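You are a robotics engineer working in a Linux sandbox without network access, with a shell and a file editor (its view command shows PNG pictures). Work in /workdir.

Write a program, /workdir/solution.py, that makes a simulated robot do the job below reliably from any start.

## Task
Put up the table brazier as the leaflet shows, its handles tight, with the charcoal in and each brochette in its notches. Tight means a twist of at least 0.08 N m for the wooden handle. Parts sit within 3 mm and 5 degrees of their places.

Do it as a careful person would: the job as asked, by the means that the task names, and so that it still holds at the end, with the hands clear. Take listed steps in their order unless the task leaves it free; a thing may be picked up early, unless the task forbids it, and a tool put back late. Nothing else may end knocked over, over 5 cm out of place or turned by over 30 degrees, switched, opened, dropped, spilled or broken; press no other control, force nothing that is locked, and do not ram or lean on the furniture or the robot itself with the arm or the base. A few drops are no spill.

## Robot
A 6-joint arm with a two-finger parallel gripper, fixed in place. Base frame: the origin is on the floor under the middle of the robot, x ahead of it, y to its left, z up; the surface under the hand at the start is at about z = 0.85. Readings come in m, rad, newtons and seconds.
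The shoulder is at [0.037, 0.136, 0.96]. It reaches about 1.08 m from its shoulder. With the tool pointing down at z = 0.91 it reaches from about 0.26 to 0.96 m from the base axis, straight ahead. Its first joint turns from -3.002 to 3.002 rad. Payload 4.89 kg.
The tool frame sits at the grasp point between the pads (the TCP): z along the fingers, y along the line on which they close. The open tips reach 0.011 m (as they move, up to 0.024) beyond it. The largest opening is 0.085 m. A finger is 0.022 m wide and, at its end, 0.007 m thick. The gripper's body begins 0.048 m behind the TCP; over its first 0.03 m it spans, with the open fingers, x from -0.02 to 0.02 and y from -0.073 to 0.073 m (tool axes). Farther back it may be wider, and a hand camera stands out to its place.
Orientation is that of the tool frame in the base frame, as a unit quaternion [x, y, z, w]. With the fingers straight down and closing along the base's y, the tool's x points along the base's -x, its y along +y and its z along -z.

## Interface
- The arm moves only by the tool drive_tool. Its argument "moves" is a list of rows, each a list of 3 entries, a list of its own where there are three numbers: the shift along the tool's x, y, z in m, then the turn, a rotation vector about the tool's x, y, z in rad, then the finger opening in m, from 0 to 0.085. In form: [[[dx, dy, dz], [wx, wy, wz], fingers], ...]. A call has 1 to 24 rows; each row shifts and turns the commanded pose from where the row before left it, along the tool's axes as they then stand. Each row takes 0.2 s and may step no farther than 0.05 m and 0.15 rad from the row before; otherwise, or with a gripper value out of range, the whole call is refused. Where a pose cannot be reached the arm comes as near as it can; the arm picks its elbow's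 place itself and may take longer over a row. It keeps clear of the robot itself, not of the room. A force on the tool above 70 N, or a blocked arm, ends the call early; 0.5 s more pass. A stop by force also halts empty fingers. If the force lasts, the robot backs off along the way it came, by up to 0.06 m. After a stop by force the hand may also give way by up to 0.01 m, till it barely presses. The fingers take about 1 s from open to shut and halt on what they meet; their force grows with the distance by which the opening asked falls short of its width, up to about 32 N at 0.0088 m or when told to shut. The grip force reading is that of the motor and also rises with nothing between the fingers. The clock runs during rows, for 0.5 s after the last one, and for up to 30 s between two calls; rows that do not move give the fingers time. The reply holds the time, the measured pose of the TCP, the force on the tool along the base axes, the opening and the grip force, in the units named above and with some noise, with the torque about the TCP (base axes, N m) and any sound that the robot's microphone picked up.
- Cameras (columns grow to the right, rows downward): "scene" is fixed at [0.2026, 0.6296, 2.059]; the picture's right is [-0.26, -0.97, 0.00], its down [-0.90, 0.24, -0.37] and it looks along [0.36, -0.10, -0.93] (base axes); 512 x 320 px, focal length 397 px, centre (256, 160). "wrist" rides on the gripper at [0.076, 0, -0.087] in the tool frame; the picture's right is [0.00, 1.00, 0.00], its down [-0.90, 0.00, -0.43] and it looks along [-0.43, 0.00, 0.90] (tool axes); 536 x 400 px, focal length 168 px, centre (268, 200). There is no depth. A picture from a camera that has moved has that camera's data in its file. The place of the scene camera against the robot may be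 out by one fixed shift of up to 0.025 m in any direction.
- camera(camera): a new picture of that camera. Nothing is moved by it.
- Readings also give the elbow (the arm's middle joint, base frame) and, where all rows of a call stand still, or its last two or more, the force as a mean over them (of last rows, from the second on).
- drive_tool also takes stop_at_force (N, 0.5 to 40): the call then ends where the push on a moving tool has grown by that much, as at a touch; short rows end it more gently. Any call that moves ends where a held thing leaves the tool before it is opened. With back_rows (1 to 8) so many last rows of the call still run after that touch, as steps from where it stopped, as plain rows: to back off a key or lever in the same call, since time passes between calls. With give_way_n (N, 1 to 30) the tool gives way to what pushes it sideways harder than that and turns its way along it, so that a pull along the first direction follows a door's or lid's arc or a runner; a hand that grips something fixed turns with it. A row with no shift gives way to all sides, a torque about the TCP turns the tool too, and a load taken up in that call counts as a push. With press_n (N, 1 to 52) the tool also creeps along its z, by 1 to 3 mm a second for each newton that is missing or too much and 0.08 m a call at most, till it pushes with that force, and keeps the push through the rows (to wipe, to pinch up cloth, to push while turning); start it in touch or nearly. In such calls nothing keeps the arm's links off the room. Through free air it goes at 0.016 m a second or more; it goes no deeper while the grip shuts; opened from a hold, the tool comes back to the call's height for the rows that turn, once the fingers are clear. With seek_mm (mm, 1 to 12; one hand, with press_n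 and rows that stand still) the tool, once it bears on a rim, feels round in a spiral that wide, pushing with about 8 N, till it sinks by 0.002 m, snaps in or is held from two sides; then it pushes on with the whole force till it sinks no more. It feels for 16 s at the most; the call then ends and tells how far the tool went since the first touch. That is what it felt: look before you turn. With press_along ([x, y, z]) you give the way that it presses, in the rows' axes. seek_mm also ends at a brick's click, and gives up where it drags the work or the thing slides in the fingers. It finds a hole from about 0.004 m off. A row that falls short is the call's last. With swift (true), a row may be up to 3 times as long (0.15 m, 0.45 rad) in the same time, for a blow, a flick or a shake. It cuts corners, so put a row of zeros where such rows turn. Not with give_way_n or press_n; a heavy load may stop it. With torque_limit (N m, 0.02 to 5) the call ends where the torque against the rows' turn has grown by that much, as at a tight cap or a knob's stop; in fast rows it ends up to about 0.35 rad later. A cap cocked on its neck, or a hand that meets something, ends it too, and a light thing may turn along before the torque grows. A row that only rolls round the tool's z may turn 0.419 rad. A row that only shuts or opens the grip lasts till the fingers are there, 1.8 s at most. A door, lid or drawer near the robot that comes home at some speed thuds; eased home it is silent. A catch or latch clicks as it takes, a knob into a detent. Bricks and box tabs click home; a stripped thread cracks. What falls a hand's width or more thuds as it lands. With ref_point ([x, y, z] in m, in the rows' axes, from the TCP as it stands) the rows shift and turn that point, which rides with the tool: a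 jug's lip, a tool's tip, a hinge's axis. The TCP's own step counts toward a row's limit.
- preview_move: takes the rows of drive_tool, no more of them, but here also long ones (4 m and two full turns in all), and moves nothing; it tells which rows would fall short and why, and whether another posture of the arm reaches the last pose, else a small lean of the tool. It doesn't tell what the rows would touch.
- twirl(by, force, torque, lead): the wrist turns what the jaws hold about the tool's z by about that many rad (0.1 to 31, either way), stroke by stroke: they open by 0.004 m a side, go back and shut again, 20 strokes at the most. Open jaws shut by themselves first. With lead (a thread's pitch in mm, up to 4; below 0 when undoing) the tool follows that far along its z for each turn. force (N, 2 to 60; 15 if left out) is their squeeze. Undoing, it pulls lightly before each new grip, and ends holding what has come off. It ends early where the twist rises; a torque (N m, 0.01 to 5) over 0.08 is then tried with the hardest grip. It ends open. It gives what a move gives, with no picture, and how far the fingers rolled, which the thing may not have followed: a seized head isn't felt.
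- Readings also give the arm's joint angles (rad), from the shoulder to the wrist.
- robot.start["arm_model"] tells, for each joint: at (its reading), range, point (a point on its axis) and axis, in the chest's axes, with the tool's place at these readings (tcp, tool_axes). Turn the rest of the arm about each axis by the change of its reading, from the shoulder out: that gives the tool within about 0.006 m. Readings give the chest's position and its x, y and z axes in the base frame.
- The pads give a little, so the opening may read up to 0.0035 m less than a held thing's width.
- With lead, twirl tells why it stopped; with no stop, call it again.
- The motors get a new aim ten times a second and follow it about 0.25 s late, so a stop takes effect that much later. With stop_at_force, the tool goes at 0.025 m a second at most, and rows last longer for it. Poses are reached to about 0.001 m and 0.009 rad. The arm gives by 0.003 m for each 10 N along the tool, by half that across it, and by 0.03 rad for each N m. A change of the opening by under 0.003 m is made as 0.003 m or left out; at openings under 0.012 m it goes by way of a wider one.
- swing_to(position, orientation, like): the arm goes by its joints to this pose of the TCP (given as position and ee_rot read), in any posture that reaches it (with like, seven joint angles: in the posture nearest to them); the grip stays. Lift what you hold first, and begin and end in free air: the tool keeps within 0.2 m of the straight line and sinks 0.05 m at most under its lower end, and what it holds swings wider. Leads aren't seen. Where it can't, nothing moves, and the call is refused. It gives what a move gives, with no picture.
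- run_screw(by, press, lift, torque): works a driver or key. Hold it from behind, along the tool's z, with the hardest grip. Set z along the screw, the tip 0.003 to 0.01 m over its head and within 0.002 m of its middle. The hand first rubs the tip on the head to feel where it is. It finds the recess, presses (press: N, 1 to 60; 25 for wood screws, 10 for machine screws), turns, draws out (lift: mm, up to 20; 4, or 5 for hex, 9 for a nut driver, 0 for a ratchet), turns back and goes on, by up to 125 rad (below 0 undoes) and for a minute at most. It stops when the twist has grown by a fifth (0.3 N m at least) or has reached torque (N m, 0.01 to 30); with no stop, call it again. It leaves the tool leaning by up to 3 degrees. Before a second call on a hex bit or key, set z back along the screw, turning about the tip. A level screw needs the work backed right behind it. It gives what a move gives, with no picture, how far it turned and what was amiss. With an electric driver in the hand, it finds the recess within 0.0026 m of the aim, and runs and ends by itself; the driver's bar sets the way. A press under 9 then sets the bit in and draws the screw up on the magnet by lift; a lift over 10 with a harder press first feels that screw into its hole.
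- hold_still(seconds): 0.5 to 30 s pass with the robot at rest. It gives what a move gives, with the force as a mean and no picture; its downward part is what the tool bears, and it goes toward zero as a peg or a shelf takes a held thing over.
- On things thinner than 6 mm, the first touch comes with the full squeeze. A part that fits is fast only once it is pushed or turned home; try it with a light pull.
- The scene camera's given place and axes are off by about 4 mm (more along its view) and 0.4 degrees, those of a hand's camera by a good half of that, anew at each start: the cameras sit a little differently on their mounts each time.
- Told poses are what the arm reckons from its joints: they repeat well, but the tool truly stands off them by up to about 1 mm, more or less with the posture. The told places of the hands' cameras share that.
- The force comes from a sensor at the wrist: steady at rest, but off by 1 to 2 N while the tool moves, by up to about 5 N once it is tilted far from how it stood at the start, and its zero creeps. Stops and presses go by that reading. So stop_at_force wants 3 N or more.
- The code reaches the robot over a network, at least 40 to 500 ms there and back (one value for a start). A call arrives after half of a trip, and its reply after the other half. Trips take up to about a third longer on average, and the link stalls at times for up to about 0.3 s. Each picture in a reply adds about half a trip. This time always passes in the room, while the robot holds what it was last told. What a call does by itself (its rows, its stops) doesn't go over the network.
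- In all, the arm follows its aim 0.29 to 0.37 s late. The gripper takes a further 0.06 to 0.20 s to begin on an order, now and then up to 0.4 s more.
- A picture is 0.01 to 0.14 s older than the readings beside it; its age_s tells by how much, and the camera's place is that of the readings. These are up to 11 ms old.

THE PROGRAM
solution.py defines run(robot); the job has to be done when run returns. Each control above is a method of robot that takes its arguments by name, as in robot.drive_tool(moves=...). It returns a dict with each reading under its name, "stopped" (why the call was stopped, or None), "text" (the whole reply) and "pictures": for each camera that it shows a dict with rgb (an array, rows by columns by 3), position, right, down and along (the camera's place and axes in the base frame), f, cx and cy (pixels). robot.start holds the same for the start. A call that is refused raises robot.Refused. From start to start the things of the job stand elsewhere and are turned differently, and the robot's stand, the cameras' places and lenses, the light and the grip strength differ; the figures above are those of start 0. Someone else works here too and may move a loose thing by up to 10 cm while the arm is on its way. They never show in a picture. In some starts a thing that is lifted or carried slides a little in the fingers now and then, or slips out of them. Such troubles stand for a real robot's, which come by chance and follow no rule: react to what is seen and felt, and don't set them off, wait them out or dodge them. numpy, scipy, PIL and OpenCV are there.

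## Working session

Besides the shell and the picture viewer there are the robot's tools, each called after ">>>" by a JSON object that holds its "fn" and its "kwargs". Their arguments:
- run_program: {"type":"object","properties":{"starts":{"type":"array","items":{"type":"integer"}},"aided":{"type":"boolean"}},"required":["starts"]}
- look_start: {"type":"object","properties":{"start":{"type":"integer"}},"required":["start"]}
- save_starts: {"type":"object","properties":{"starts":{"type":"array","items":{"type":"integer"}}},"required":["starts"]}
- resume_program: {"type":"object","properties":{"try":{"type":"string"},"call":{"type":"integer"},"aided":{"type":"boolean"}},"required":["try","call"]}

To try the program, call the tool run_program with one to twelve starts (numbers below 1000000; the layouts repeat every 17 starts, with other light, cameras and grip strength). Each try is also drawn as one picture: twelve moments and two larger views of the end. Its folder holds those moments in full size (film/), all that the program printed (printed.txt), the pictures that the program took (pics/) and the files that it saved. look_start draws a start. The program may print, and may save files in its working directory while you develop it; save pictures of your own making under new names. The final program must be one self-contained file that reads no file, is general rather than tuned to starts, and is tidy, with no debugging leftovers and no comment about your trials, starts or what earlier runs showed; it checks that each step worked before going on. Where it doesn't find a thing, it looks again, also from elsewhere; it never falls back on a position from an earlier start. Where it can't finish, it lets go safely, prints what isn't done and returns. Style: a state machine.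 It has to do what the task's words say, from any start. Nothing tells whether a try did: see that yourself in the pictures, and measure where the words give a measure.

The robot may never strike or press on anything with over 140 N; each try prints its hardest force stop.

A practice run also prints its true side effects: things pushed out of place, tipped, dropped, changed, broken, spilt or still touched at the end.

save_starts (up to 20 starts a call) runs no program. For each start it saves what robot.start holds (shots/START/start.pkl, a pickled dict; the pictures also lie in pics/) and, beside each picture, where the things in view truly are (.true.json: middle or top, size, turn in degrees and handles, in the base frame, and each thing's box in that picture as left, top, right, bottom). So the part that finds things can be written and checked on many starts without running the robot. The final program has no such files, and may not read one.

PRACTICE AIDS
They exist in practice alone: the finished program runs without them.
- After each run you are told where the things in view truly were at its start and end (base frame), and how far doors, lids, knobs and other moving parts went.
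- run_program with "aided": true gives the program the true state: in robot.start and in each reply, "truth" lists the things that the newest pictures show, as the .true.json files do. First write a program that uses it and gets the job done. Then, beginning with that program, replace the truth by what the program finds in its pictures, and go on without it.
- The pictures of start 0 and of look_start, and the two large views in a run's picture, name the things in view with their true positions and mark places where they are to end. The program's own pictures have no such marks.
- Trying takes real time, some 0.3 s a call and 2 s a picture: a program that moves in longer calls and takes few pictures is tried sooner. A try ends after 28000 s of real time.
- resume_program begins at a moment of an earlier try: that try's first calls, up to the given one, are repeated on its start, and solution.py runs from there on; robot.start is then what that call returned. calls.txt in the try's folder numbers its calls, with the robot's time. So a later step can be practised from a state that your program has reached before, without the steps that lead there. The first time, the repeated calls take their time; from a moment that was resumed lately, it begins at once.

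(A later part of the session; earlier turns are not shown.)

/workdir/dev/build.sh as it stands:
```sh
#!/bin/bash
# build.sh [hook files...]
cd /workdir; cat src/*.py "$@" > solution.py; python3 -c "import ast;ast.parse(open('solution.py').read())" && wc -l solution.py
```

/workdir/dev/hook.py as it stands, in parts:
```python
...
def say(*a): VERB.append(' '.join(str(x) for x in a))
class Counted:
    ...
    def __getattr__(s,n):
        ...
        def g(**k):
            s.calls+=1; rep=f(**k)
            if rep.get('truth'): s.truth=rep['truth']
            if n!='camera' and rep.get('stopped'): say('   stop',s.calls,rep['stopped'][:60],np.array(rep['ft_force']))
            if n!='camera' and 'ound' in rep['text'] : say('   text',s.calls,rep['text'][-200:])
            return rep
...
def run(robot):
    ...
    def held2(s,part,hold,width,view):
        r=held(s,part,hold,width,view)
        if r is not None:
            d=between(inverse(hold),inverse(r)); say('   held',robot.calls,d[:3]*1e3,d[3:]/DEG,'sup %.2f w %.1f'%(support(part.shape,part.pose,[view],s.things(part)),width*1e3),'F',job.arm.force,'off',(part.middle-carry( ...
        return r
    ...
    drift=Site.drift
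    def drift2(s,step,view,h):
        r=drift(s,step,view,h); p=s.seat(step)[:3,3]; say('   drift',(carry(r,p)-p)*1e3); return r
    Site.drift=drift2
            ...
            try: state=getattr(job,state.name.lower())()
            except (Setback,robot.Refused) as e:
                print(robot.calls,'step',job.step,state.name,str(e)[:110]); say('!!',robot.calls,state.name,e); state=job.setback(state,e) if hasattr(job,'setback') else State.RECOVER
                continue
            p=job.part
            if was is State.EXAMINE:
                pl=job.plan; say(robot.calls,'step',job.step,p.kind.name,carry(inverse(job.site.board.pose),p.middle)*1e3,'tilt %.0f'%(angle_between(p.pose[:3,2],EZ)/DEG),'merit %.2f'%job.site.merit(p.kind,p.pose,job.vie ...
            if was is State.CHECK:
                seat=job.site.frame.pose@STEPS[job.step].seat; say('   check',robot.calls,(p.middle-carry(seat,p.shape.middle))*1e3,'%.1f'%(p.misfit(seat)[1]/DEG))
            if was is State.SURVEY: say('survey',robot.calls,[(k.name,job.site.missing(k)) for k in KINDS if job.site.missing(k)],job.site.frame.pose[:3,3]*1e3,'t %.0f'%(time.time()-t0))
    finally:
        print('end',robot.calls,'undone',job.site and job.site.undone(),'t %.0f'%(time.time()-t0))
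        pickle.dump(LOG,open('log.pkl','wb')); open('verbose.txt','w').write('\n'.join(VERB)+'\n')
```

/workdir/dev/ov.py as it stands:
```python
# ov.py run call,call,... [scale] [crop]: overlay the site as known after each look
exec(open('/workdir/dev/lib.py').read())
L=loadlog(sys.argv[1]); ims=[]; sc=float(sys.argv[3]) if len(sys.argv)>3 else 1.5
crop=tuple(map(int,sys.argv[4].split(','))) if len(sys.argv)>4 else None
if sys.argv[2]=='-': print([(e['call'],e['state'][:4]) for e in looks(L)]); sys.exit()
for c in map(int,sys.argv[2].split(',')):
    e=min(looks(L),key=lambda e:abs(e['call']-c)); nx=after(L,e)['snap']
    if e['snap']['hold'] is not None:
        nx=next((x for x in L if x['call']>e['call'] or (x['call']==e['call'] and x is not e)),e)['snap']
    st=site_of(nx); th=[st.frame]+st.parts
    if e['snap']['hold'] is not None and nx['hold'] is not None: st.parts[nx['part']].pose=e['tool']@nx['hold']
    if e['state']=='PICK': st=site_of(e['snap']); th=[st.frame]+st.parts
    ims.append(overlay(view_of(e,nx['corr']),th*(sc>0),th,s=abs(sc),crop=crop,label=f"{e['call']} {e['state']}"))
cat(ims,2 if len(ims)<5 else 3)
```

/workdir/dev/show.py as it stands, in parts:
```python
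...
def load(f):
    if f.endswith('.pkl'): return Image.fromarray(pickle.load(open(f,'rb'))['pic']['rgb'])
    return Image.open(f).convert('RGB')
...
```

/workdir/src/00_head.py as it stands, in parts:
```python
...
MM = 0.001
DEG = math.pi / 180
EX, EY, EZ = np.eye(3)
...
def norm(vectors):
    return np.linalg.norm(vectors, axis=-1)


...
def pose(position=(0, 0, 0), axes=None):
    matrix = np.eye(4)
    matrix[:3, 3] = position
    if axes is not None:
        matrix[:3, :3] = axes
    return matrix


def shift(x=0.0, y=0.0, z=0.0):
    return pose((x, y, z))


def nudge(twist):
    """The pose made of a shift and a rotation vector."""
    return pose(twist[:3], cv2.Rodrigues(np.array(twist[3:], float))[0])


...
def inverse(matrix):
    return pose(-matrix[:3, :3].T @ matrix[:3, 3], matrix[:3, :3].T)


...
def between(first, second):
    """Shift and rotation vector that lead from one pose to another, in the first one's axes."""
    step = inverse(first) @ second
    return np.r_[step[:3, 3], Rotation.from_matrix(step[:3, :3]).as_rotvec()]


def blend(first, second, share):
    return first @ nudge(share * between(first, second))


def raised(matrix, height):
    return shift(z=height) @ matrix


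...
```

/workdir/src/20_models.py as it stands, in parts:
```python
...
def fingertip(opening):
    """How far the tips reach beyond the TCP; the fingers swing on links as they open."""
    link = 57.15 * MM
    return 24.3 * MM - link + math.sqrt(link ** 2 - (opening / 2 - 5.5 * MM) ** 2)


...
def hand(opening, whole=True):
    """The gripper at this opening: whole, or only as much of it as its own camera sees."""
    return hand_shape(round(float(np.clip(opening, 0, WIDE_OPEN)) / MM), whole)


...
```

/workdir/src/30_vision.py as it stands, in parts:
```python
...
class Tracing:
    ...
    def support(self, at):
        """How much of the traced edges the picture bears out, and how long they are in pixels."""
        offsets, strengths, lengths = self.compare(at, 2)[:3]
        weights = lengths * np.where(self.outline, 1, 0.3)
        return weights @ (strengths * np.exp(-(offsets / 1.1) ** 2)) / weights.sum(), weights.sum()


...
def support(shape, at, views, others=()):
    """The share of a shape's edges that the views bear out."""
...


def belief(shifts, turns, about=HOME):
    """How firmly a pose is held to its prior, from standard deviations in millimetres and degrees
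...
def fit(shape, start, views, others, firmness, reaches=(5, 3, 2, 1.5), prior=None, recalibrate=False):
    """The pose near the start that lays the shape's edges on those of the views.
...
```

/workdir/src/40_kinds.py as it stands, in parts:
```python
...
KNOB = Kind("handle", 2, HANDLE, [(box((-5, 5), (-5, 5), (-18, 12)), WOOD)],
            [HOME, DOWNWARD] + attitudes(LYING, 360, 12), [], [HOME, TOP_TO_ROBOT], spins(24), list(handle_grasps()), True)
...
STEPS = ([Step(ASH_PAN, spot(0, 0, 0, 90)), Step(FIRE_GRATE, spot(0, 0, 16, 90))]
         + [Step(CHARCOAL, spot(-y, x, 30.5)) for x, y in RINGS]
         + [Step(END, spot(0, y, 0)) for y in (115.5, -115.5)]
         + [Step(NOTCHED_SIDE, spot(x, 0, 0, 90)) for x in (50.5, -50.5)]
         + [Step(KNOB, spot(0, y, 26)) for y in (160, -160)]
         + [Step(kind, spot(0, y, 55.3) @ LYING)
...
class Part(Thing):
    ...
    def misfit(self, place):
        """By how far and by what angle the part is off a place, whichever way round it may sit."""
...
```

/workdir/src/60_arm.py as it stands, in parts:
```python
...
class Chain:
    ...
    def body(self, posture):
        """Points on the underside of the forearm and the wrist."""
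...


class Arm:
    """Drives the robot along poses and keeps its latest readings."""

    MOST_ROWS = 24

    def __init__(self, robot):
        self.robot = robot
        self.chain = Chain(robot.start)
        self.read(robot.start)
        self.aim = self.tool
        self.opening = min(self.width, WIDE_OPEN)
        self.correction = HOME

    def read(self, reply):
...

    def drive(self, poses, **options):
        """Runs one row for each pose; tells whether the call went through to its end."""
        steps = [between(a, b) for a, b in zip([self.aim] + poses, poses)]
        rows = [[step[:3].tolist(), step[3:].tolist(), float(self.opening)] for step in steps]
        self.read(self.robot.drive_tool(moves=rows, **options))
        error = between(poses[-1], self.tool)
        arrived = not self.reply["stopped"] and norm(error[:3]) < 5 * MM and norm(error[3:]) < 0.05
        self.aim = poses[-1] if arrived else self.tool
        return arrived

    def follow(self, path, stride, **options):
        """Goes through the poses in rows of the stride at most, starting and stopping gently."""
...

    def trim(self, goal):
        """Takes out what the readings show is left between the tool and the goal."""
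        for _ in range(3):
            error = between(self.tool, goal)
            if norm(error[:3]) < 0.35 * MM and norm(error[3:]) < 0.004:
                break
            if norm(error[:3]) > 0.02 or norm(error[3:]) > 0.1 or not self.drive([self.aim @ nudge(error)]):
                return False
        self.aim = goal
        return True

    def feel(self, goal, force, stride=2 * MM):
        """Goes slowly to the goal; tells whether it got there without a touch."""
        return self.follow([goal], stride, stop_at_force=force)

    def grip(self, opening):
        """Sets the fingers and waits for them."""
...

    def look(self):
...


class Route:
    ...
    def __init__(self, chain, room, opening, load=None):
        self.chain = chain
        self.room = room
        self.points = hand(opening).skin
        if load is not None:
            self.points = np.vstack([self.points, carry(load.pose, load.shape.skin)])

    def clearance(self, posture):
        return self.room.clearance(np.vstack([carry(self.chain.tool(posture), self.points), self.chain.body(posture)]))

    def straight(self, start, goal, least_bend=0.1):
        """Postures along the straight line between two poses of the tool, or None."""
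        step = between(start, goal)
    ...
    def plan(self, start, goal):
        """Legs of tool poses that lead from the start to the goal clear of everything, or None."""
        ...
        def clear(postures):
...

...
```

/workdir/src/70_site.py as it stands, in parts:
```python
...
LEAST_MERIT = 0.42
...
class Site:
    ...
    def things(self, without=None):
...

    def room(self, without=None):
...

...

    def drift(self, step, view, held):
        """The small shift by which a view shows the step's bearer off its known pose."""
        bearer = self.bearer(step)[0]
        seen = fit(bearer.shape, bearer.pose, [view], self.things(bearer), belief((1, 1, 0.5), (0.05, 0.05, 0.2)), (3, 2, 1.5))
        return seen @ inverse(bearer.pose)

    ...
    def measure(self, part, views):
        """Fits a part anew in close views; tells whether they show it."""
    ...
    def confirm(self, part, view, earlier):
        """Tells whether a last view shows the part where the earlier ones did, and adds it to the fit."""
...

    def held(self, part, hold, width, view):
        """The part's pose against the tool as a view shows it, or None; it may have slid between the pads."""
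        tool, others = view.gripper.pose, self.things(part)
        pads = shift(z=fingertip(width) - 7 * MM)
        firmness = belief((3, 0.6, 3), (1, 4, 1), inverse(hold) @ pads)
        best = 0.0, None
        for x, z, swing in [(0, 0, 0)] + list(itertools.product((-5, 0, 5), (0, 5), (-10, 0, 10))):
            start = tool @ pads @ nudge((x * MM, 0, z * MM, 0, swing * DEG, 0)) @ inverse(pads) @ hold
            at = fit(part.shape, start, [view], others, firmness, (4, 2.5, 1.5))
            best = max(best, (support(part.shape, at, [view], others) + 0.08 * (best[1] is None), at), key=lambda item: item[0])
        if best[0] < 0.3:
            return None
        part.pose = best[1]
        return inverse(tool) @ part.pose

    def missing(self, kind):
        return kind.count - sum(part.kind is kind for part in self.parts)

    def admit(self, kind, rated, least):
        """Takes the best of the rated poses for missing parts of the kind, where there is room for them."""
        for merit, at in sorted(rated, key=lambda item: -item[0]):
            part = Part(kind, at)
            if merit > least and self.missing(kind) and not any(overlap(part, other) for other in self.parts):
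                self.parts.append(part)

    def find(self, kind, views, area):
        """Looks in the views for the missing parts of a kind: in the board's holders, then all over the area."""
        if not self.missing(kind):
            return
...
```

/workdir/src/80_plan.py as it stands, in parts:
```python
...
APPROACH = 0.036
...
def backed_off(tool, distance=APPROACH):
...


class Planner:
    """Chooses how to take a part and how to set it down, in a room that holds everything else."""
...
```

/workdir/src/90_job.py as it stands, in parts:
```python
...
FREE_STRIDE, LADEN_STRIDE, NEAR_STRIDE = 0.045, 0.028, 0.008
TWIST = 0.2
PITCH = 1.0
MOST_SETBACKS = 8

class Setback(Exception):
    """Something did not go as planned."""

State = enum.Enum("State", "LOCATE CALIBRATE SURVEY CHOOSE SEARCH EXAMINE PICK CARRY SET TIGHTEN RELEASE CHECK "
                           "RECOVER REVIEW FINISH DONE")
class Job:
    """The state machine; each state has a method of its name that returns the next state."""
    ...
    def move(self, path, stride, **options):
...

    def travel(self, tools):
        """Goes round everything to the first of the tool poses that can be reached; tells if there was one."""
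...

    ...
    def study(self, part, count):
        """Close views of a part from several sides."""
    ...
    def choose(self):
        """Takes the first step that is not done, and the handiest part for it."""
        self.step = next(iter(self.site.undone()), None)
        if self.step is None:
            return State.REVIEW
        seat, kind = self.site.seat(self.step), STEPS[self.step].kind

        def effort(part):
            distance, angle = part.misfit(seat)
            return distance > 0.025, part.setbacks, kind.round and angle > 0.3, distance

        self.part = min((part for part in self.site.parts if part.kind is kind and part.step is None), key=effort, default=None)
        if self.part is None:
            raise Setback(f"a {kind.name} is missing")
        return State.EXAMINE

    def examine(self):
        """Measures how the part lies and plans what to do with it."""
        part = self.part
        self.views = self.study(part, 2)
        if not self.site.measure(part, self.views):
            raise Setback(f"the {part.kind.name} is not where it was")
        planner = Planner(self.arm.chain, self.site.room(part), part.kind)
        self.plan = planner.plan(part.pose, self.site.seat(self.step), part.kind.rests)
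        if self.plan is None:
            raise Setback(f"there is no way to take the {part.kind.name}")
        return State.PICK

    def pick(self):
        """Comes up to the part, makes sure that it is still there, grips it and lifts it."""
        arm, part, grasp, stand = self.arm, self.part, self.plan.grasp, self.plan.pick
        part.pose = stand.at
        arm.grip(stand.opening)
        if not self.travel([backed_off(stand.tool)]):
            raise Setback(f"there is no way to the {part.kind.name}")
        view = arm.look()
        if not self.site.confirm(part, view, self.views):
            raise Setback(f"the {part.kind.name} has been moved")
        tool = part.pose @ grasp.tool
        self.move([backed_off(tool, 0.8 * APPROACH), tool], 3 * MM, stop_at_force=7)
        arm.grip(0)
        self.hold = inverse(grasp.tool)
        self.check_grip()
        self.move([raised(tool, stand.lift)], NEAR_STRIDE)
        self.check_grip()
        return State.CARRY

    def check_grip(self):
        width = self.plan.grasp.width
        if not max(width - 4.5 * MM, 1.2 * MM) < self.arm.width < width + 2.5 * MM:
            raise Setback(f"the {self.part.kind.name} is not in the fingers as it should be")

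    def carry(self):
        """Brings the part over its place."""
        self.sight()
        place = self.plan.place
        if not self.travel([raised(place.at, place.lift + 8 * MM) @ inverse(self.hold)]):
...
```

```bash
cd /workdir
python3 - <<'E'
p='/workdir/src/60_arm.py'; s=open(p).read()
a=s.index("    def trim(self, goal):"); b=s.index("    def feel(")
s=s[:a]+'''    def trim(self, goal):
        """Takes out what the readings show is left between the tool and the goal, in the arm's least steps."""
        for _ in range(2):
            step = np.trunc(between(self.tool, goal) / self.LEAST_STEP * 1.7).clip(-1, 1) * self.LEAST_STEP
            if step.any():
                self.drive([self.aim @ nudge(step)])

'''+s[b:]
s=s.replace("    MOST_ROWS = 24\n","    MOST_ROWS = 24\n    LEAST_STEP = np.repeat((1 * MM, 0.5 * DEG), 3)\n")
s=s.replace('''        self.aim = poses[-1] if arrived else self.tool
''','''        travelled = norm(np.sum(steps, axis=0)[:3]) > 0.06
        self.aim = blend(poses[-1], self.tool, 0.3 * travelled) if arrived else self.tool
''')
s=s.replace('''            self.points = np.vstack([self.points, carry(load.pose, load.shape.skin)])

    def clearance(self, posture):
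        return self.room.clearance(np.vstack([carry(self.chain.tool(posture), self.points), self.chain.body(posture)]))
''','''            self.points = np.vstack([self.points, carry(load.pose, load.shape.skin)])
        self.droop = np.outer((np.arange(len(self.points)) >= len(hand(opening).skin)) * norm(self.points), -0.06 * EZ)

    def clearance(self, posture):
        points = carry(self.chain.tool(posture), self.points) + self.droop
        return self.room.clearance(np.vstack([points, self.chain.body(posture)]))
''')
open(p,'w').write(s)

p='/workdir/src/70_site.py'; s=open(p).read()
a=s.index("    def held(self"); b=s.index("    def missing(")
s=s[:a]+'''    def held(self, part, hold, width, view):
        """The part's pose against the tool as a view shows it, or None; it may have slid between the pads."""
        tool, others = view.gripper.pose, self.things(part)
        pads = shift(z=fingertip(width) - 7 * MM)

        def rated(slide, firmness, bonus=0.0):
            start = tool @ pads @ nudge(slide) @ inverse(pads) @ hold
            at = fit(part.shape, start, [view], others, belief(*firmness, inverse(hold) @ pads), (4, 2.5, 1.5)[bonus > 0:])
            return support(part.shape, at, [view], others) + bonus, at

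        options = [rated(np.zeros(6), ((0.2, 0.02, 0.2), (0.05, 0.2, 0.02)), 0.1)]
        options += [rated((x * MM, 0, z * MM, 0, swing * DEG, 0), ((2, 0.02, 2), (0.1, 4, 0.02)))
                    for x, z, swing in itertools.product((-4, 0, 4), (0, 5), (-20, -10, 0, 10, 20))]
        score, at = max(options, key=lambda option: option[0])
        return inverse(tool) @ at if score > 0.4 else None

    def verify(self, part, seat, views):
        """Fits a part that has been set down, taking it to sit level unless the views speak against that."""
        others = self.things(part)
        seat = min((seat @ twin for twin in part.kind.twins), key=lambda at: norm(between(at, part.pose)[3:]))
        level = fit(part.shape, seat, views, others, belief((3, 3, 0.1), (0.1, 0.1, 2), pose(axes=seat[:3, :3].T)), (4, 2.5, 1.5))
        found = self.measure(part, views)
        merit = self.merit(part.kind, level, views, others)
        if merit > max(LEAST_MERIT, self.merit(part.kind, part.pose, views, others) - 0.07):
            part.pose, found = level, True
        return found

'''+s[b:]
open(p,'w').write(s)

p='/workdir/src/90_job.py'; s=open(p).read()
a=s.index("    def examine(self):")
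s=s[:a]+'''    def examine(self):
        """Measures how the part lies and plans what to do with it."""
        part = self.part
        self.views = self.study(part, 2)
        if not self.site.measure(part, self.views):
            raise Lost(f"the {part.kind.name} is not where it was")
        planner = Planner(self.arm.chain, self.site.room(part), part.kind)
        self.plan = planner.plan(part.pose, self.site.seat(self.step), part.kind.rests)
        if self.plan is None:
            raise Setback(f"there is no way to take the {part.kind.name}")
        return State.PICK

    def pick(self):
        """Comes up to the part, makes sure that it is still there, grips it and lifts it."""
        arm, part, grasp, stand = self.arm, self.part, self.plan.grasp, self.plan.pick
        part.pose = stand.at
        arm.grip(stand.opening)
        if not self.travel([backed_off(stand.tool)]):
            raise Setback(f"there is no way to the {part.kind.name}")
        if not self.site.confirm(part, arm.look(), self.views):
            raise Setback(f"the {part.kind.name} has been moved")
        tool = part.pose @ grasp.tool
        self.move([backed_off(tool, 0.8 * APPROACH), tool], 3 * MM, stop_at_force=7)
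        arm.trim(tool)
        self.hold = nudge(between(arm.tool, tool) * (1, 0, 1, 0, 1, 0)) @ inverse(grasp.tool)
        arm.grip(0)
        self.check_grip()
        self.move([raised(arm.aim, stand.lift + 6 * MM)], NEAR_STRIDE)
        return State.CARRY

    def holding(self):
        width = self.plan.grasp.width
        return max(width - 4.5 * MM, 1.2 * MM) < self.arm.width < width + 2.5 * MM

    def check_grip(self):
        if not self.holding():
            raise Setback(f"the {self.part.kind.name} is not in the fingers")

    def sight(self):
        """Looks at the part in the fingers and corrects the hold; returns where the part has to go."""
        self.check_grip()
        view, part, place = self.arm.look(), self.part, self.plan.place.at
        hold = self.site.held(part, self.hold, self.arm.width, view)
        if hold is None and self.plan.final:
            raise Setback(f"the {part.kind.name} has shifted in the fingers")
        self.hold = self.hold if hold is None else hold
        part.pose = self.arm.tool @ self.hold
        return self.site.drift(self.step, view) @ place if self.plan.final else place

    def carry(self):
        """Brings the part over its place."""
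        self.sight()
        place = self.plan.place
        if not self.travel([raised(place.at, place.lift + 10 * MM) @ inverse(self.hold)]):
            raise Setback(f"there is no way to carry the {self.part.kind.name}")
        return State.SET

    def lower(self, target):
        """Lines the held part up over the target and lowers it till it rests."""
        arm, lift = self.arm, self.plan.place.lift
        above = raised(target, lift) @ inverse(self.hold)
        self.move([above], NEAR_STRIDE)
        arm.trim(above)
        bottom = raised(arm.aim, target[2, 3] - (arm.tool @ self.hold)[2, 3])
        if arm.feel(raised(bottom, 6 * MM), 4, 3 * MM):
            arm.feel(raised(bottom, -1.2 * MM), 4, 1 * MM)

    def set(self):
        """Sets the part down, and looks whether it is in its place before it is let go."""
        arm, part, target = self.arm, self.part, self.sight()
        for _ in range(4):
            self.lower(target)
            if not self.plan.final:
                part.pose = target
                return State.RELEASE
            if part.kind is KNOB:
                return State.TIGHTEN
            target = self.sight()
            distance, angle = part.misfit(target)
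            if distance < 2 * MM and angle < 3 * DEG:
                return State.RELEASE
            self.move([raised(arm.aim, target[2, 3] + self.plan.place.lift - part.pose[2, 3])], NEAR_STRIDE)
        raise Setback(f"the {part.kind.name} does not go into its place")

    def tighten(self):
        """Screws the handle down until its twist holds."""
        say('   seat',(self.arm.tool@self.hold)[:3,3]*1e3-self.plan.place.at[:3,3]*1e3)
        for _ in range(3):
            reply = self.robot.twirl(by=25, force=20, torque=TWIST, lead=PITCH)
            self.arm.read(reply)
            self.arm.aim = self.arm.tool
            say(reply["text"])
            if reply["stopped"]:
                break
        self.arm.opening = self.arm.width
        self.part.pose = self.plan.place.at
        return State.RELEASE

    def release(self):
        """Opens the fingers and draws them back."""
        arm = self.arm
        arm.grip(self.plan.place.opening)
        self.hold = None
        self.move([backed_off(arm.aim)], NEAR_STRIDE)
        return State.CHECK if self.plan.final else State.EXAMINE

    def check(self):
        """Looks whether the part has stayed in its place."""
        part, seat = self.part, self.site.frame.pose @ STEPS[self.step].seat
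        if not self.site.verify(part, seat, self.study(part, 2)):
            raise Lost(f"the {part.kind.name} is gone from its place")
        distance, angle = part.misfit(seat)
        if distance > 2.5 * MM or angle > 4.5 * DEG:
            raise Setback(f"the {part.kind.name} is off its place by {distance / MM:.1f} mm and {angle / DEG:.1f} degrees")
        part.step = self.step
        return State.CHOOSE

    # ------------------------------------------------------------ trouble, and the end

    def setback(self, state, trouble):
        """Counts a setback and picks the state that deals with it."""
        self.setbacks[self.step] += 1
        if self.part:
            self.part.setbacks += 1
        if self.setbacks[self.step] > MOST_SETBACKS:
            return State.FINISH
        if self.step is None:
            return State.SURVEY if state is State.SURVEY else State.LOCATE
        return State.SEARCH if isinstance(trouble, Lost) else State.RECOVER

    def recover(self):
        """Puts back what the hand still holds, or else gets the hand clear."""
        arm, part = self.arm, self.part
        if self.hold is not None and self.holding():
            if self.plan.place is not self.plan.pick:
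                self.plan = self.plan._replace(place=self.plan.pick, final=False)
                self.move([raised(arm.aim, 0.02)], NEAR_STRIDE)
                return State.CARRY
            self.put_down()
        dropped = self.hold is not None
        if dropped:
            part.pose = arm.tool @ self.hold
            arm.grip(self.plan.pick.opening)
            self.hold = None
        self.withdraw()
        return State.SEARCH if dropped else State.CHOOSE

    def put_down(self):
        """Lowers what is held where it is, until it rests."""
        points = carry(self.arm.tool @ self.hold, self.part.shape.skin)
        self.arm.feel(raised(self.arm.aim, -self.site.room(self.part).above(points).min() - 1 * MM), 4, 3 * MM)

    def withdraw(self):
        """Draws the hand back if it is close to anything."""
        if self.site.room().clearance(carry(self.arm.tool, hand(self.arm.width).skin)) < 12 * MM:
            self.arm.follow([backed_off(self.arm.aim)], NEAR_STRIDE)

    def review(self):
        return State.FINISH

    def finish(self):
        """Lets go, takes the hand away and tells what is not done."""
        if self.hold is not None:
            self.put_down()
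            self.arm.grip(self.plan.place.opening)
            self.hold = None
        if self.site:
            self.withdraw()
        return State.DONE


def run(robot):
    job = Job(robot)
    state = State.LOCATE
    while state is not State.DONE:
        try:
            state = getattr(job, state.name.lower())()
        except (Setback, robot.Refused) as trouble:
            print(f"{state.name.lower()}: {trouble}")
            state = job.setback(state, trouble)
'''
s=s.replace('''State = enum''','''class Lost(Setback):
    """A part is not where it should be."""


State = enum''')
s=s.replace('''raise Setback(f"a {kind.name} is missing")''','''raise Lost(f"one {kind.name} is missing")''').replace("MOST_SETBACKS = 8","MOST_SETBACKS = 5")
open(p,'w').write(s)
p='/workdir/src/70_site.py'; s=open(p).read()
s=s.replace("def drift(self, step, view, held):","def drift(self, step, view):")
open(p,'w').write(s)
p='/workdir/dev/hook.py'; s=open(p).read()
s=s.replace("def drift2(s,step,view,h):\n        r=drift(s,step,view,h); p=s.seat(step)[:3,3]; say('   drift',(carry(r,p)-p)*1e3); return r","def drift2(s,step,view):\n        r=drift(s,step,view); p=s.seat(step)[:3,3]; VERB[-1]+=' drift '+str((carry(r,p)-p)*1e3); return r")
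s=s.replace("""d=between(inverse(hold),inverse(r)); say('   held',robot.calls,d[:3]*1e3,d[3:]/DEG,'sup %.2f w %.1f'%(support(part.shape,part.pose,[view],s.things(part)),width*1e3),'F',job.arm.force,'off',(part.middle-carry(job.plan.place.at,part.shape.middle))*1e3)""",
"""d=between(inverse(hold),inverse(r)); P=job.arm.tool@r; say('   held',robot.calls,d[[0,2]]*1e3,'%.1f'%(d[4]/DEG),'sup %.2f w %.1f'%(support(part.shape,P,[view],s.things(part)),width*1e3),'off',(carry(P,part.shape.middle)-carry(job.plan.place.at,part.shape.middle))*1e3)
        else: say('   held',robot.calls,None)""")
s=s.replace("rep['stopped'][:60]","rep['stopped'][:45]")
s=s.replace("""say('   check',robot.calls,(p.middle-carry(seat,p.shape.middle))*1e3,'%.1f'%(p.misfit(seat)[1]/DEG))""",
"""tr=min(robot.truth or [None],key=lambda x:x and norm(np.array(x['centre'])-p.middle)); fr=FR0
                say('   check',robot.calls,(p.middle-carry(seat,p.shape.middle))*1e3,'%.1f'%(p.misfit(seat)[1]/DEG),'true',tr and (np.array(tr['centre'])-carry(fr@STEPS[job.step].seat,p.shape.middle))*1e3,tr and tr.get('tilt'))""").replace("""seat=job.site.frame.pose@STEPS[job.step].seat; tr=""","""seat=job.site.frame.pose@STEPS[job.step].seat; FR0=shift(*np.round((job.site.frame.pose[:2,3]-(.642,.365))/.025)*.025+(.642,.365),.892); tr=""")
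open(p,'w').write(s)
E
python3 - <<'E'
import json,glob
print(sorted({tuple(next(t['centre'] for t in (lambda x:x if isinstance(x,list) else x['things'])(json.load(open(f))) if t['name']=='brazier frame')) for f in glob.glob('/workdir/shots/*/pics/*scene.true.json')}))
E
dev/build.sh dev/hook.py
```

```text
[(0.592, 0.315, 0.898), (0.592, 0.465, 0.898), (0.642, 0.365, 0.898), (0.642, 0.415, 0.898), (0.692, 0.315, 0.898), (0.692, 0.365, 0.898), (0.692, 0.415, 0.898), (0.742, 0.365, 0.898), (0.792, 0.365, 0.898)]
1749 solution.py
```

>>> {"fn": "run_program", "kwargs": {"starts": [0,8,3], "aided": true}}

```text
start 0: the program ran to its end; ended at 582 s after 259 calls; force stops 0; side effects: majmar coal broken; picture: runs/014_start0/film.png
truly, at the start (base frame, m): brazier frame middle [0.642, 0.365, 0.898], turned -90.0 degrees; ash pan middle [0.581, 0.821, 0.87], turned -162.0 degrees; fire grate middle [0.642, 0.665, 0.873], turned 0.0 degrees; charcoal briquette middle [0.528, 0.518, 0.872], turned 165.0 degrees; charcoal briquette middle [0.504, 0.455, 0.86], turned -61.0 degrees; charcoal briquette middle [0.462, 0.309, 0.86], turned 17.0 degrees; charcoal briquette middle [0.494, 0.256, 0.86], turned -150.0 degrees; charcoal briquette middle [0.557, 0.348, 0.872], turned 170.0 degrees; charcoal briquette middle [0.447, 0.36, 0.86], turned 160.0 degrees; end plate middle [0.574, 0.572, 0.892], turned 0.0 degrees; notched side middle [0.743, 0.485, 0.892], turned -90.0 degrees; end plate middle [0.574, 0.156, 0.892], turned 0.0 degrees; notched side middle [0.743, 0.245, 0.892], turned -90.0 degrees; kefta brochette middle [0.665, 0.113, 0.878], turned -90.0 degrees; chicken brochette middle [0.665, 0.035, 0.878], turned -90.0 degrees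; pepper brochette middle [0.665, -0.043, 0.878], turned -90.0 degrees
truly, at the end (base frame, m): brazier frame middle [0.642, 0.365, 0.898], turned -90.0 degrees; ash pan middle [0.642, 0.365, 0.9], turned -90.0 degrees; fire grate middle [0.642, 0.365, 0.919], turned 90.0 degrees; charcoal briquette middle [0.528, 0.518, 0.872], turned 165.0 degrees; charcoal briquette middle [0.504, 0.455, 0.86], turned -61.0 degrees; charcoal briquette middle [0.462, 0.309, 0.86], turned 17.0 degrees; charcoal briquette middle [0.494, 0.256, 0.86], turned -150.0 degrees; charcoal briquette middle [0.557, 0.354, 0.872], turned 169.0 degrees; charcoal briquette middle [0.447, 0.36, 0.86], turned 160.0 degrees; end plate middle [0.574, 0.572, 0.892], turned 0.0 degrees; notched side middle [0.743, 0.485, 0.892], turned -90.0 degrees; end plate middle [0.574, 0.156, 0.892], turned 0.0 degrees; notched side middle [0.743, 0.245, 0.892], turned -90.0 degrees; kefta brochette middle [0.665, 0.113, 0.878], turned -90.0 degrees; chicken brochette middle [0.665, 0.035, 0.878], turned -90.0 degrees; pepper brochette middle [0.665, -0.043, 0.878], turned -90.0 degrees
74 step 0 SET the ash pan does not go into its place
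116 step 1 PICK the grate has been moved
120 step 1 EXAMINE the grate is not where it was
166 step 2 PICK the briquette is not in the fingers
189 step 2 PICK the briquette is not in the fingers
212 step 2 PICK the briquette is not in the fingers
229 step 2 EXAMINE the briquette is not where it was
244 step 2 EXAMINE the briquette is not where it was
259 step 2 EXAMINE the briquette is not where it was
end 259 undone [2, 3, 4, 5, 6, 7, 8, 9, 10, 11, 12, 13, 14, 15, 16, 17, 18, 19] t 622

start 8: the program ran to its end; ended at 695 s after 344 calls; force stops 0; side effects: none; picture: runs/014_start8/film.png
truly, at the start (base frame, m): brazier frame middle [0.592, 0.465, 0.898], turned -90.0 degrees; ash pan middle [0.532, 0.911, 0.87], turned -6.0 degrees; fire grate middle [0.514, 0.767, 0.873], turned -179.0 degrees; charcoal briquette middle [0.483, 0.631, 0.872], turned 48.0 degrees; charcoal briquette middle [0.415, 0.581, 0.86], turned 89.0 degrees; charcoal briquette middle [0.411, 0.412, 0.86], turned -130.0 degrees; charcoal briquette middle [0.492, 0.461, 0.872], turned -9.0 degrees; charcoal briquette middle [0.411, 0.357, 0.86], turned 41.0 degrees; charcoal briquette middle [0.496, 0.386, 0.872], turned 104.0 degrees; end plate middle [0.524, 0.672, 0.892], turned 0.0 degrees; notched side middle [0.693, 0.585, 0.892], turned -90.0 degrees; end plate middle [0.524, 0.256, 0.892], turned 0.0 degrees; notched side middle [0.693, 0.345, 0.892], turned -90.0 degrees; kefta brochette middle [0.615, 0.213, 0.878], turned -90.0 degrees; chicken brochette middle [0.615, 0.135, 0.878], turned -90.0 degrees; pepper brochette middle [0.615, 0.057, 0.878], turned -90.0 degrees
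truly, at the end (base frame, m): brazier frame middle [0.592, 0.465, 0.898], turned -90.0 degrees; ash pan middle [0.591, 0.465, 0.9], turned 90.0 degrees; fire grate middle [0.591, 0.466, 0.919], turned -90.0 degrees; charcoal briquette middle [0.483, 0.631, 0.872], turned 48.0 degrees; charcoal briquette middle [0.415, 0.581, 0.86], turned 89.0 degrees; charcoal briquette middle [0.411, 0.412, 0.86], turned -130.0 degrees; charcoal briquette middle [0.492, 0.461, 0.872], turned -9.0 degrees; charcoal briquette middle [0.411, 0.357, 0.86], turned 41.0 degrees; charcoal briquette middle [0.611, 0.399, 0.925], turned 62.0 degrees; end plate middle [0.524, 0.672, 0.892], turned 0.0 degrees; notched side middle [0.693, 0.585, 0.892], turned -90.0 degrees; end plate middle [0.524, 0.256, 0.892], turned 0.0 degrees; notched side middle [0.693, 0.345, 0.892], turned -90.0 degrees; kefta brochette middle [0.616, 0.213, 0.878], turned -90.0 degrees; chicken brochette middle [0.616, 0.135, 0.878], turned -90.0 degrees; pepper brochette middle [0.616, 0.057, 0.878], turned -90.0 degrees
151 step 2 CHECK the briquette is off its place by 2.7 mm and 12.5 degrees
182 step 2 CHECK the briquette is off its place by 6.6 mm and 19.9 degrees
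208 step 2 CHECK the briquette is off its place by 3.6 mm and 9.8 degrees
244 step 2 SET the briquette does not go into its place
293 step 2 SET the briquette does not go into its place
344 step 2 CHECK the briquette is off its place by 6.1 mm and 92.2 degrees
end 344 undone [2, 3, 4, 5, 6, 7, 8, 9, 10, 11, 12, 13, 14, 15, 16, 17, 18, 19] t 763

start 3: the program ran to its end; ended at 490 s after 209 calls; force stops 0; side effects: majmar coal broken; majmar coal broken; picture: runs/014_start3/film.png
truly, at the start (base frame, m): brazier frame middle [0.742, 0.365, 0.898], turned -90.0 degrees; ash pan middle [0.671, 0.777, 0.87], turned 174.0 degrees; fire grate middle [0.742, 0.665, 0.873], turned 0.0 degrees; charcoal briquette middle [0.595, 0.531, 0.864], turned 89.0 degrees; charcoal briquette middle [0.572, 0.437, 0.86], turned 60.0 degrees; charcoal briquette middle [0.552, 0.314, 0.86], turned -15.0 degrees; charcoal briquette middle [0.581, 0.251, 0.86], turned 102.0 degrees; charcoal briquette middle [0.648, 0.368, 0.872], turned 141.0 degrees; charcoal briquette middle [0.591, 0.386, 0.86], turned -142.0 degrees; end plate middle [0.674, 0.572, 0.892], turned 0.0 degrees; notched side middle [0.843, 0.485, 0.892], turned -90.0 degrees; end plate middle [0.674, 0.156, 0.892], turned 0.0 degrees; notched side middle [0.843, 0.245, 0.892], turned -90.0 degrees; kefta brochette middle [0.765, 0.113, 0.878], turned -90.0 degrees; chicken brochette middle [0.765, 0.035, 0.878], turned -90.0 degrees; pepper brochette middle [0.765, -0.043, 0.878], turned -90.0 degrees
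truly, at the end (base frame, m): brazier frame middle [0.742, 0.365, 0.898], turned -90.0 degrees; ash pan middle [0.742, 0.367, 0.9], turned -91.0 degrees; fire grate middle [0.742, 0.366, 0.919], turned 90.0 degrees; charcoal briquette middle [0.595, 0.531, 0.864], turned 89.0 degrees; charcoal briquette middle [0.572, 0.437, 0.86], turned 60.0 degrees; charcoal briquette middle [0.552, 0.314, 0.86], turned -15.0 degrees; charcoal briquette middle [0.581, 0.252, 0.86], turned 103.0 degrees; charcoal briquette middle [0.657, 0.298, 0.872], turned 133.0 degrees; charcoal briquette middle [0.591, 0.386, 0.86], turned -142.0 degrees; end plate middle [0.674, 0.572, 0.892], turned 0.0 degrees; notched side middle [0.843, 0.485, 0.892], turned -90.0 degrees; end plate middle [0.674, 0.156, 0.892], turned 0.0 degrees; notched side middle [0.843, 0.245, 0.892], turned -90.0 degrees; kefta brochette middle [0.766, 0.113, 0.878], turned -90.0 degrees; chicken brochette middle [0.766, 0.035, 0.878], turned -90.0 degrees; pepper brochette middle [0.766, -0.043, 0.878], turned -90.0 degrees
115 step 2 PICK the briquette has been moved
123 step 2 PICK the briquette is not in the fingers
146 step 2 PICK the briquette is not in the fingers
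168 step 2 PICK the briquette is not in the fingers
185 step 2 EXAMINE the briquette is not where it was
206 step 2 PICK the briquette is not in the fingers
end 209 undone [2, 3, 4, 5, 6, 7, 8, 9, 10, 11, 12, 13, 14, 15, 16, 17, 18, 19] t 518
```

```bash
cd /workdir; cut -c1-150 runs/014_start0/verbose.txt; echo; sed -n 3,48p runs/014_start8/verbose.txt | cut -c1-150; python3 dev/ov.py 014_start8 - | cut -c300-900
```

```text
   stop 17 stopped in row 10: the force on the tool chan [0.3 0.  1. ]
survey 39 [] [640.8 365.5 891. ] t 106
44 step 0 ash pan [-60.5 456.    7.8] tilt 0 merit 0.87 plan 2.0 lean 20 final 1 t 131
   held 51 [-3.2 -0.5] -0.1 sup 0.87 w 2.9 off [-64.2 455.  -11.8] drift [ 0.  0. -0.]
   held 54 [-4.1 -5.6] -0.4 sup 0.57 w 3.1 off [ 0.  -1.6 56.5] drift [0.2 0.3 0. ]
   stop 58 stopped in row 18: the force on the tool chan [-0.2  1.3  1.6]
   held 59 [1.5 1.4] 11.4 sup 0.66 w 2.9 off [ 0.9  6.9 18.2] drift [0.  0.4 0. ]
   stop 62 stopped in row 14: the force on the tool chan [ 0.1  0.4 -1.4]
   held 63 [ 1.1 -8.3] 8.6 sup 0.73 w 3.1 off [-0.2  8.8 17.6] drift [0.3 0.  0.1]
   stop 67 stopped in row 20: the force on the tool chan [ 0.3  0.5 -0.4]
   held 68 [4.6 1.8] -19.1 sup 0.44 w 2.9 off [ 0.2 -7.1 11.5] drift [ 0.2  0.  -0.3]
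   held 73 [-5.7 -3.6] 1.9 sup 0.51 w 2.9 off [ 0.1 -2.4 -7. ] drift [-0.1  0.1  0.5]
!! 74 SET the ash pan does not go into its place
   held 76 [ 0.4 -0.2] 0.1 sup 0.36 w 3.1 off [  61.8 -458.4  103.2]
   held 79 [4.6 4.5] 1.5 sup 0.65 w 3.1 off [ 4.   0.9 29.4]
88 step 0 ash pan [-59.3 454.5   6.4] tilt 1 merit 0.77 plan 2.4 lean 20 final 1 t 269
   held 95 [-4.1  1. ] 1.0 sup 0.85 w 2.9 off [-63.4 453.1 -11.8] drift [ 0.  0. -0.]
   held 98 [0.6 0.4] -0.4 sup 0.57 w 2.9 off [ 0.6  0.2 63. ] drift [-0.   0.3  0. ]
   held 102 [0.2 0.3] -0.0 sup 0.68 w 2.9 off [ 0.6 -0.2  0.5] drift [-0.   0.1  0. ]
   check 108 [ 0.3  0.  -0.1] 0.1 true [ 0.  0. -2.] 0
113 step 1 grate [  0.1 300.4  10.8] tilt 1 merit 0.85 plan 0.8 lean 0 final 1 t 338
!! 116 PICK the grate has been moved
!! 120 EXAMINE the grate is not where it was
133 step 1 grate [  2.2 360.8  10.6] tilt 0 merit 0.81 plan 2.0 lean 20 final 1 t 382
   held 141 [ 0.1 -0. ] -0.1 sup 0.74 w 3.9 off [  2.5 361.  -26.6] drift [-0.1  0.4 -0.2]
   held 145 [ 0.3 -0.1] 0.1 sup 0.66 w 3.9 off [ 0.2  0.2 45.2] drift [-0.1  0.4 -0.3]
   held 149 [ 0. -0.] -0.1 sup 0.62 w 3.9 off [ 0.4  0.6 -0.1] drift [-0.2  0.4 -0.4]
   check 155 [ 0.2  0.2 -0. ] 0.2 true [0. 0. 0.] 0
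161 step 2 briquette [-85.2 -17.   11.9] tilt 0 merit 0.76 plan 0.3 lean 0 final 1 t 450
!! 166 PICK the briquette is not in the fingers
183 step 2 briquette [-84.9 -13.6  10.9] tilt 0 merit 0.42 plan 0.3 lean 0 final 1 t 494
!! 189 PICK the briquette is not in the fingers
206 step 2 briquette [-84.1 -10.9  10.3] tilt 0 merit 0.42 plan 0.3 lean 0 final 1 t 534
!! 212 PICK the briquette is not in the fingers
!! 229 EXAMINE the briquette is not where it was
!! 244 EXAMINE the briquette is not where it was
!! 259 EXAMINE the briquette is not where it was

44 step 0 ash pan [-60.5 446.2   7.6] tilt 1 merit 0.90 plan 6.9 lean 30 final 0 t 130
   held 53 None
   held 56 None
67 step 0 ash pan [-290.9  450.3   -4.1] tilt 0 merit 0.81 plan 1.3 lean 10 final 1 t 185
   held 76 [-0.8 -2.8] -0.2 sup 0.74 w 3.2 off [-290.7  450.4  -25.8] drift [-0. -0. -0.]
   held 79 [ 0.  -0.1] 0.0 sup 0.69 w 3.2 off [ 0.3  0.2 59.6] drift [-0.   0.2 -0.3]
   held 84 [0.3 0.2] -0.1 sup 0.65 w 3.2 off [-0.   0.4 -0.9] drift [-0.  -0.1 -0. ]
   check 90 [-0.6  0.7 -0. ] 0.2 true [-1.  0.  0.] 0
95 step 1 grate [-78.  302.2  11.2] tilt 0 merit 0.79 plan 1.2 lean 0 final 1 t 250
   held 102 [-0.1 -0.1] 0.1 sup 0.77 w 4.0 off [-77.  302.1 -26.6] drift [ 0.1 -0.1 -0. ]
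   held 106 [0. 0.] -0.0 sup 0.59 w 4.0 off [-0.1 -0.2 44.3] drift [ 0.1 -0.1 -0.3]
   held 112 [0.1 0. ] 0.0 sup 0.66 w 4.0 off [-0.  -0.2  0.1] drift [ 0.2 -0.2 -0.3]
   check 118 [-0.3  0.   0.1] 0.1 true [0. 0. 0.] 0
123 step 2 briquette [-95.3 -79.4  11. ] tilt 0 merit 0.73 plan 0.4 lean 0 final 1 t 329
   held 130 [-3.2 -0.7] 9.2 sup 0.82 w 25.9 off [-118.7  -11.4  -30.4] drift [ 0.3 -0.2  0.1]
   held 134 [-0. -0.] -0.0 sup 0.72 w 25.9 off [ 0.3 -0.2 24.6] drift [ 0.  -0.1 -0.2]
   stop 139 stopped in row 12: the force on the tool chan [-0.4  0.8  0.8]
   held 140 [-0.1 -0.1] 0.0 sup 0.68 w 25.9 off [0.  0.  1.9] drift [-0.2  0.1 -0.1]
   stop 144 stopped in row 11: the force on the tool chan [-0.4  1.1  1.6]
   held 145 [0.1 0.1] -0.0 sup 0.70 w 25.9 off [0.  0.1 1.3] drift [-0.2  0.1 -0.1]
!! 151 CHECK the briquette is off its place by 2.7 mm and 12.5 degrees
155 step 2 briquette [ 23.3 -68.9  64.1] tilt 9 merit 0.64 plan 0.8 lean 0 final 1 t 398
   held 164 [ 6.2 -3.4] -12.9 sup 0.60 w 25.9 off [ 1.3 -1.5 18.7] drift [ 0.2 -0.4 -0.1]
   held 166 [0.1 0. ] -0.0 sup 0.68 w 25.9 off [-0.4 -0.3 23.6] drift [ 0.2 -0.4  0. ]
   stop 169 stopped in row 12: the force on the tool chan [ 0.1  0.1 -0.1]
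   held 170 [ 2.9 -5.3] 1.7 sup 0.81 w 25.9 off [ 5.2 -1.9 -2.9] drift [-0.1 -0.1 -0.1]
   held 176 [-0. -0.] -0.0 sup 0.73 w 25.9 off [-0.1  0.2 -0.7] drift [-0.2 -0.4 -0.1]
!! 182 CHECK the briquette is off its place by 6.6 mm and 19.9 degrees
186 step 2 briquette [ 17.5 -66.2  65.9] tilt 13 merit 0.60 plan 0.8 lean 0 final 1 t 462
   held 195 [ 1.  -3.7] 0.7 sup 0.62 w 26.6 off [-6.   3.2 21.4] drift [-1.3  1.1  0.2]
   held 197 [0.1 0. ] 0.0 sup 0.64 w 26.6 off [-0.  -0.1 24.4] drift [-1.1  1.5 -0.4]
   held 202 [0.1 0.1] 0.0 sup 0.60 w 26.6 off [-0.4  1.7 -0.8] drift [-1.   1.4 -0.4]
!! 208 CHECK the briquette is off its place by 3.6 mm and 9.8 degrees
212 step 2 briquette [ 20.5 -65.9  61.9] tilt 0 merit 0.67 plan 0.3 lean 0 final 1 t 516
   held 221 [-2.8 -1.1] 9.1 sup 0.84 w 25.9 off [-1.9  1.3 20.5] drift [-1.   1.2 -0. ]
   held 223 [-0.2 -0.1] -0.0 sup 0.69 w 25.9 off [-0.1  0.7 23.8] drift [-1.2  1.4 -0.1]
   stop 226 stopped in row 12: the force on the tool chan [-0.7  1.2  1.2]
   held 227 [-0.1 -0.1] 0.0 sup 0.74 w 25.9 off [-1.2  1.3  2.1] drift [-1.4  1.4 -0.2]
   stop 231 stopped in row 10: the force on the tool chan [-0.1  0.9  1.1]
   held 232 [-0.1 -0.1] 0.0 sup 0.74 w 25.9 off [-1.2  1.4  2.2] drift [-1.4  1.5 -0.2]
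   stop 236 stopped in row 11: the force on the tool chan [-0.1  0.6  1.8]
   held 237 [-0.1  0.7] -2.7 sup 0.75 w 25.9 off [-2.9  2.1  2.8] drift [-1.3  1.3 -0.5]
   stop 242 stopped in row 10: the force on the tool chan [-1.2  0.7  1. ]
   held 243 [ 1.4 -5.1] 9.1 sup 0.72 w 25.9 off [ 4.7  0.2 -3.2] drift [-1.3  1.4 -0.1]
!! 244 SET the briquette does not go into its place
   held 246 [-0.4  3.2] -7.0 sup 0.77 w 25.9 off [ 3.3 -1.3 35.4]
M'), (67, 'EXAM'), (70, 'PICK'), (76, 'CARR'), (79, 'SET'), (84, 'SET'), (88, 'CHEC'), (90, 'CHEC'), (93, 'EXAM'), (95, 'EXAM'), (98, 'PICK'), (102, 'CARR'), (106, 'SET'), (112, 'SET'), (116, 'CHEC'), (118, 'CHEC'), (121, 'EXAM'), (123, 'EXAM'), (126, 'PICK'), (130, 'CARR'), (134, 'SET'), (140, 'SET'), (145, 'SET'), (149, 'CHEC'), (151, 'CHEC'), (153, 'EXAM'), (155, 'EXAM'), (159, 'PICK'), (164, 'CARR'), (166, 'SET'), (170, 'SET'), (176, 'SET'), (180, 'CHEC'), (182, 'CHEC'), (184, 'EXAM'), (186, 'EXAM'), (189, 'PICK'), (195, 'CARR'), (197, 'SET'), (202, 'SET'), (206, 'CHEC'), (208, 'CHEC'), (21
```

```bash
cd /workdir && python3 dev/ov.py 014_start8 121,126,130,140,149,151 3.2 168,70,368,250; cp v/o.png v/o1.png; python3 dev/ov.py 014_start8 121,126,130,140,149,151 -3.2 168,70,368,250; python3 -c "
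from PIL import Image
a=Image.open('/workdir/v/o1.png');b=Image.open('/workdir/v/o.png'); print(a.size)"
```

```text
(1920, 1152)
```

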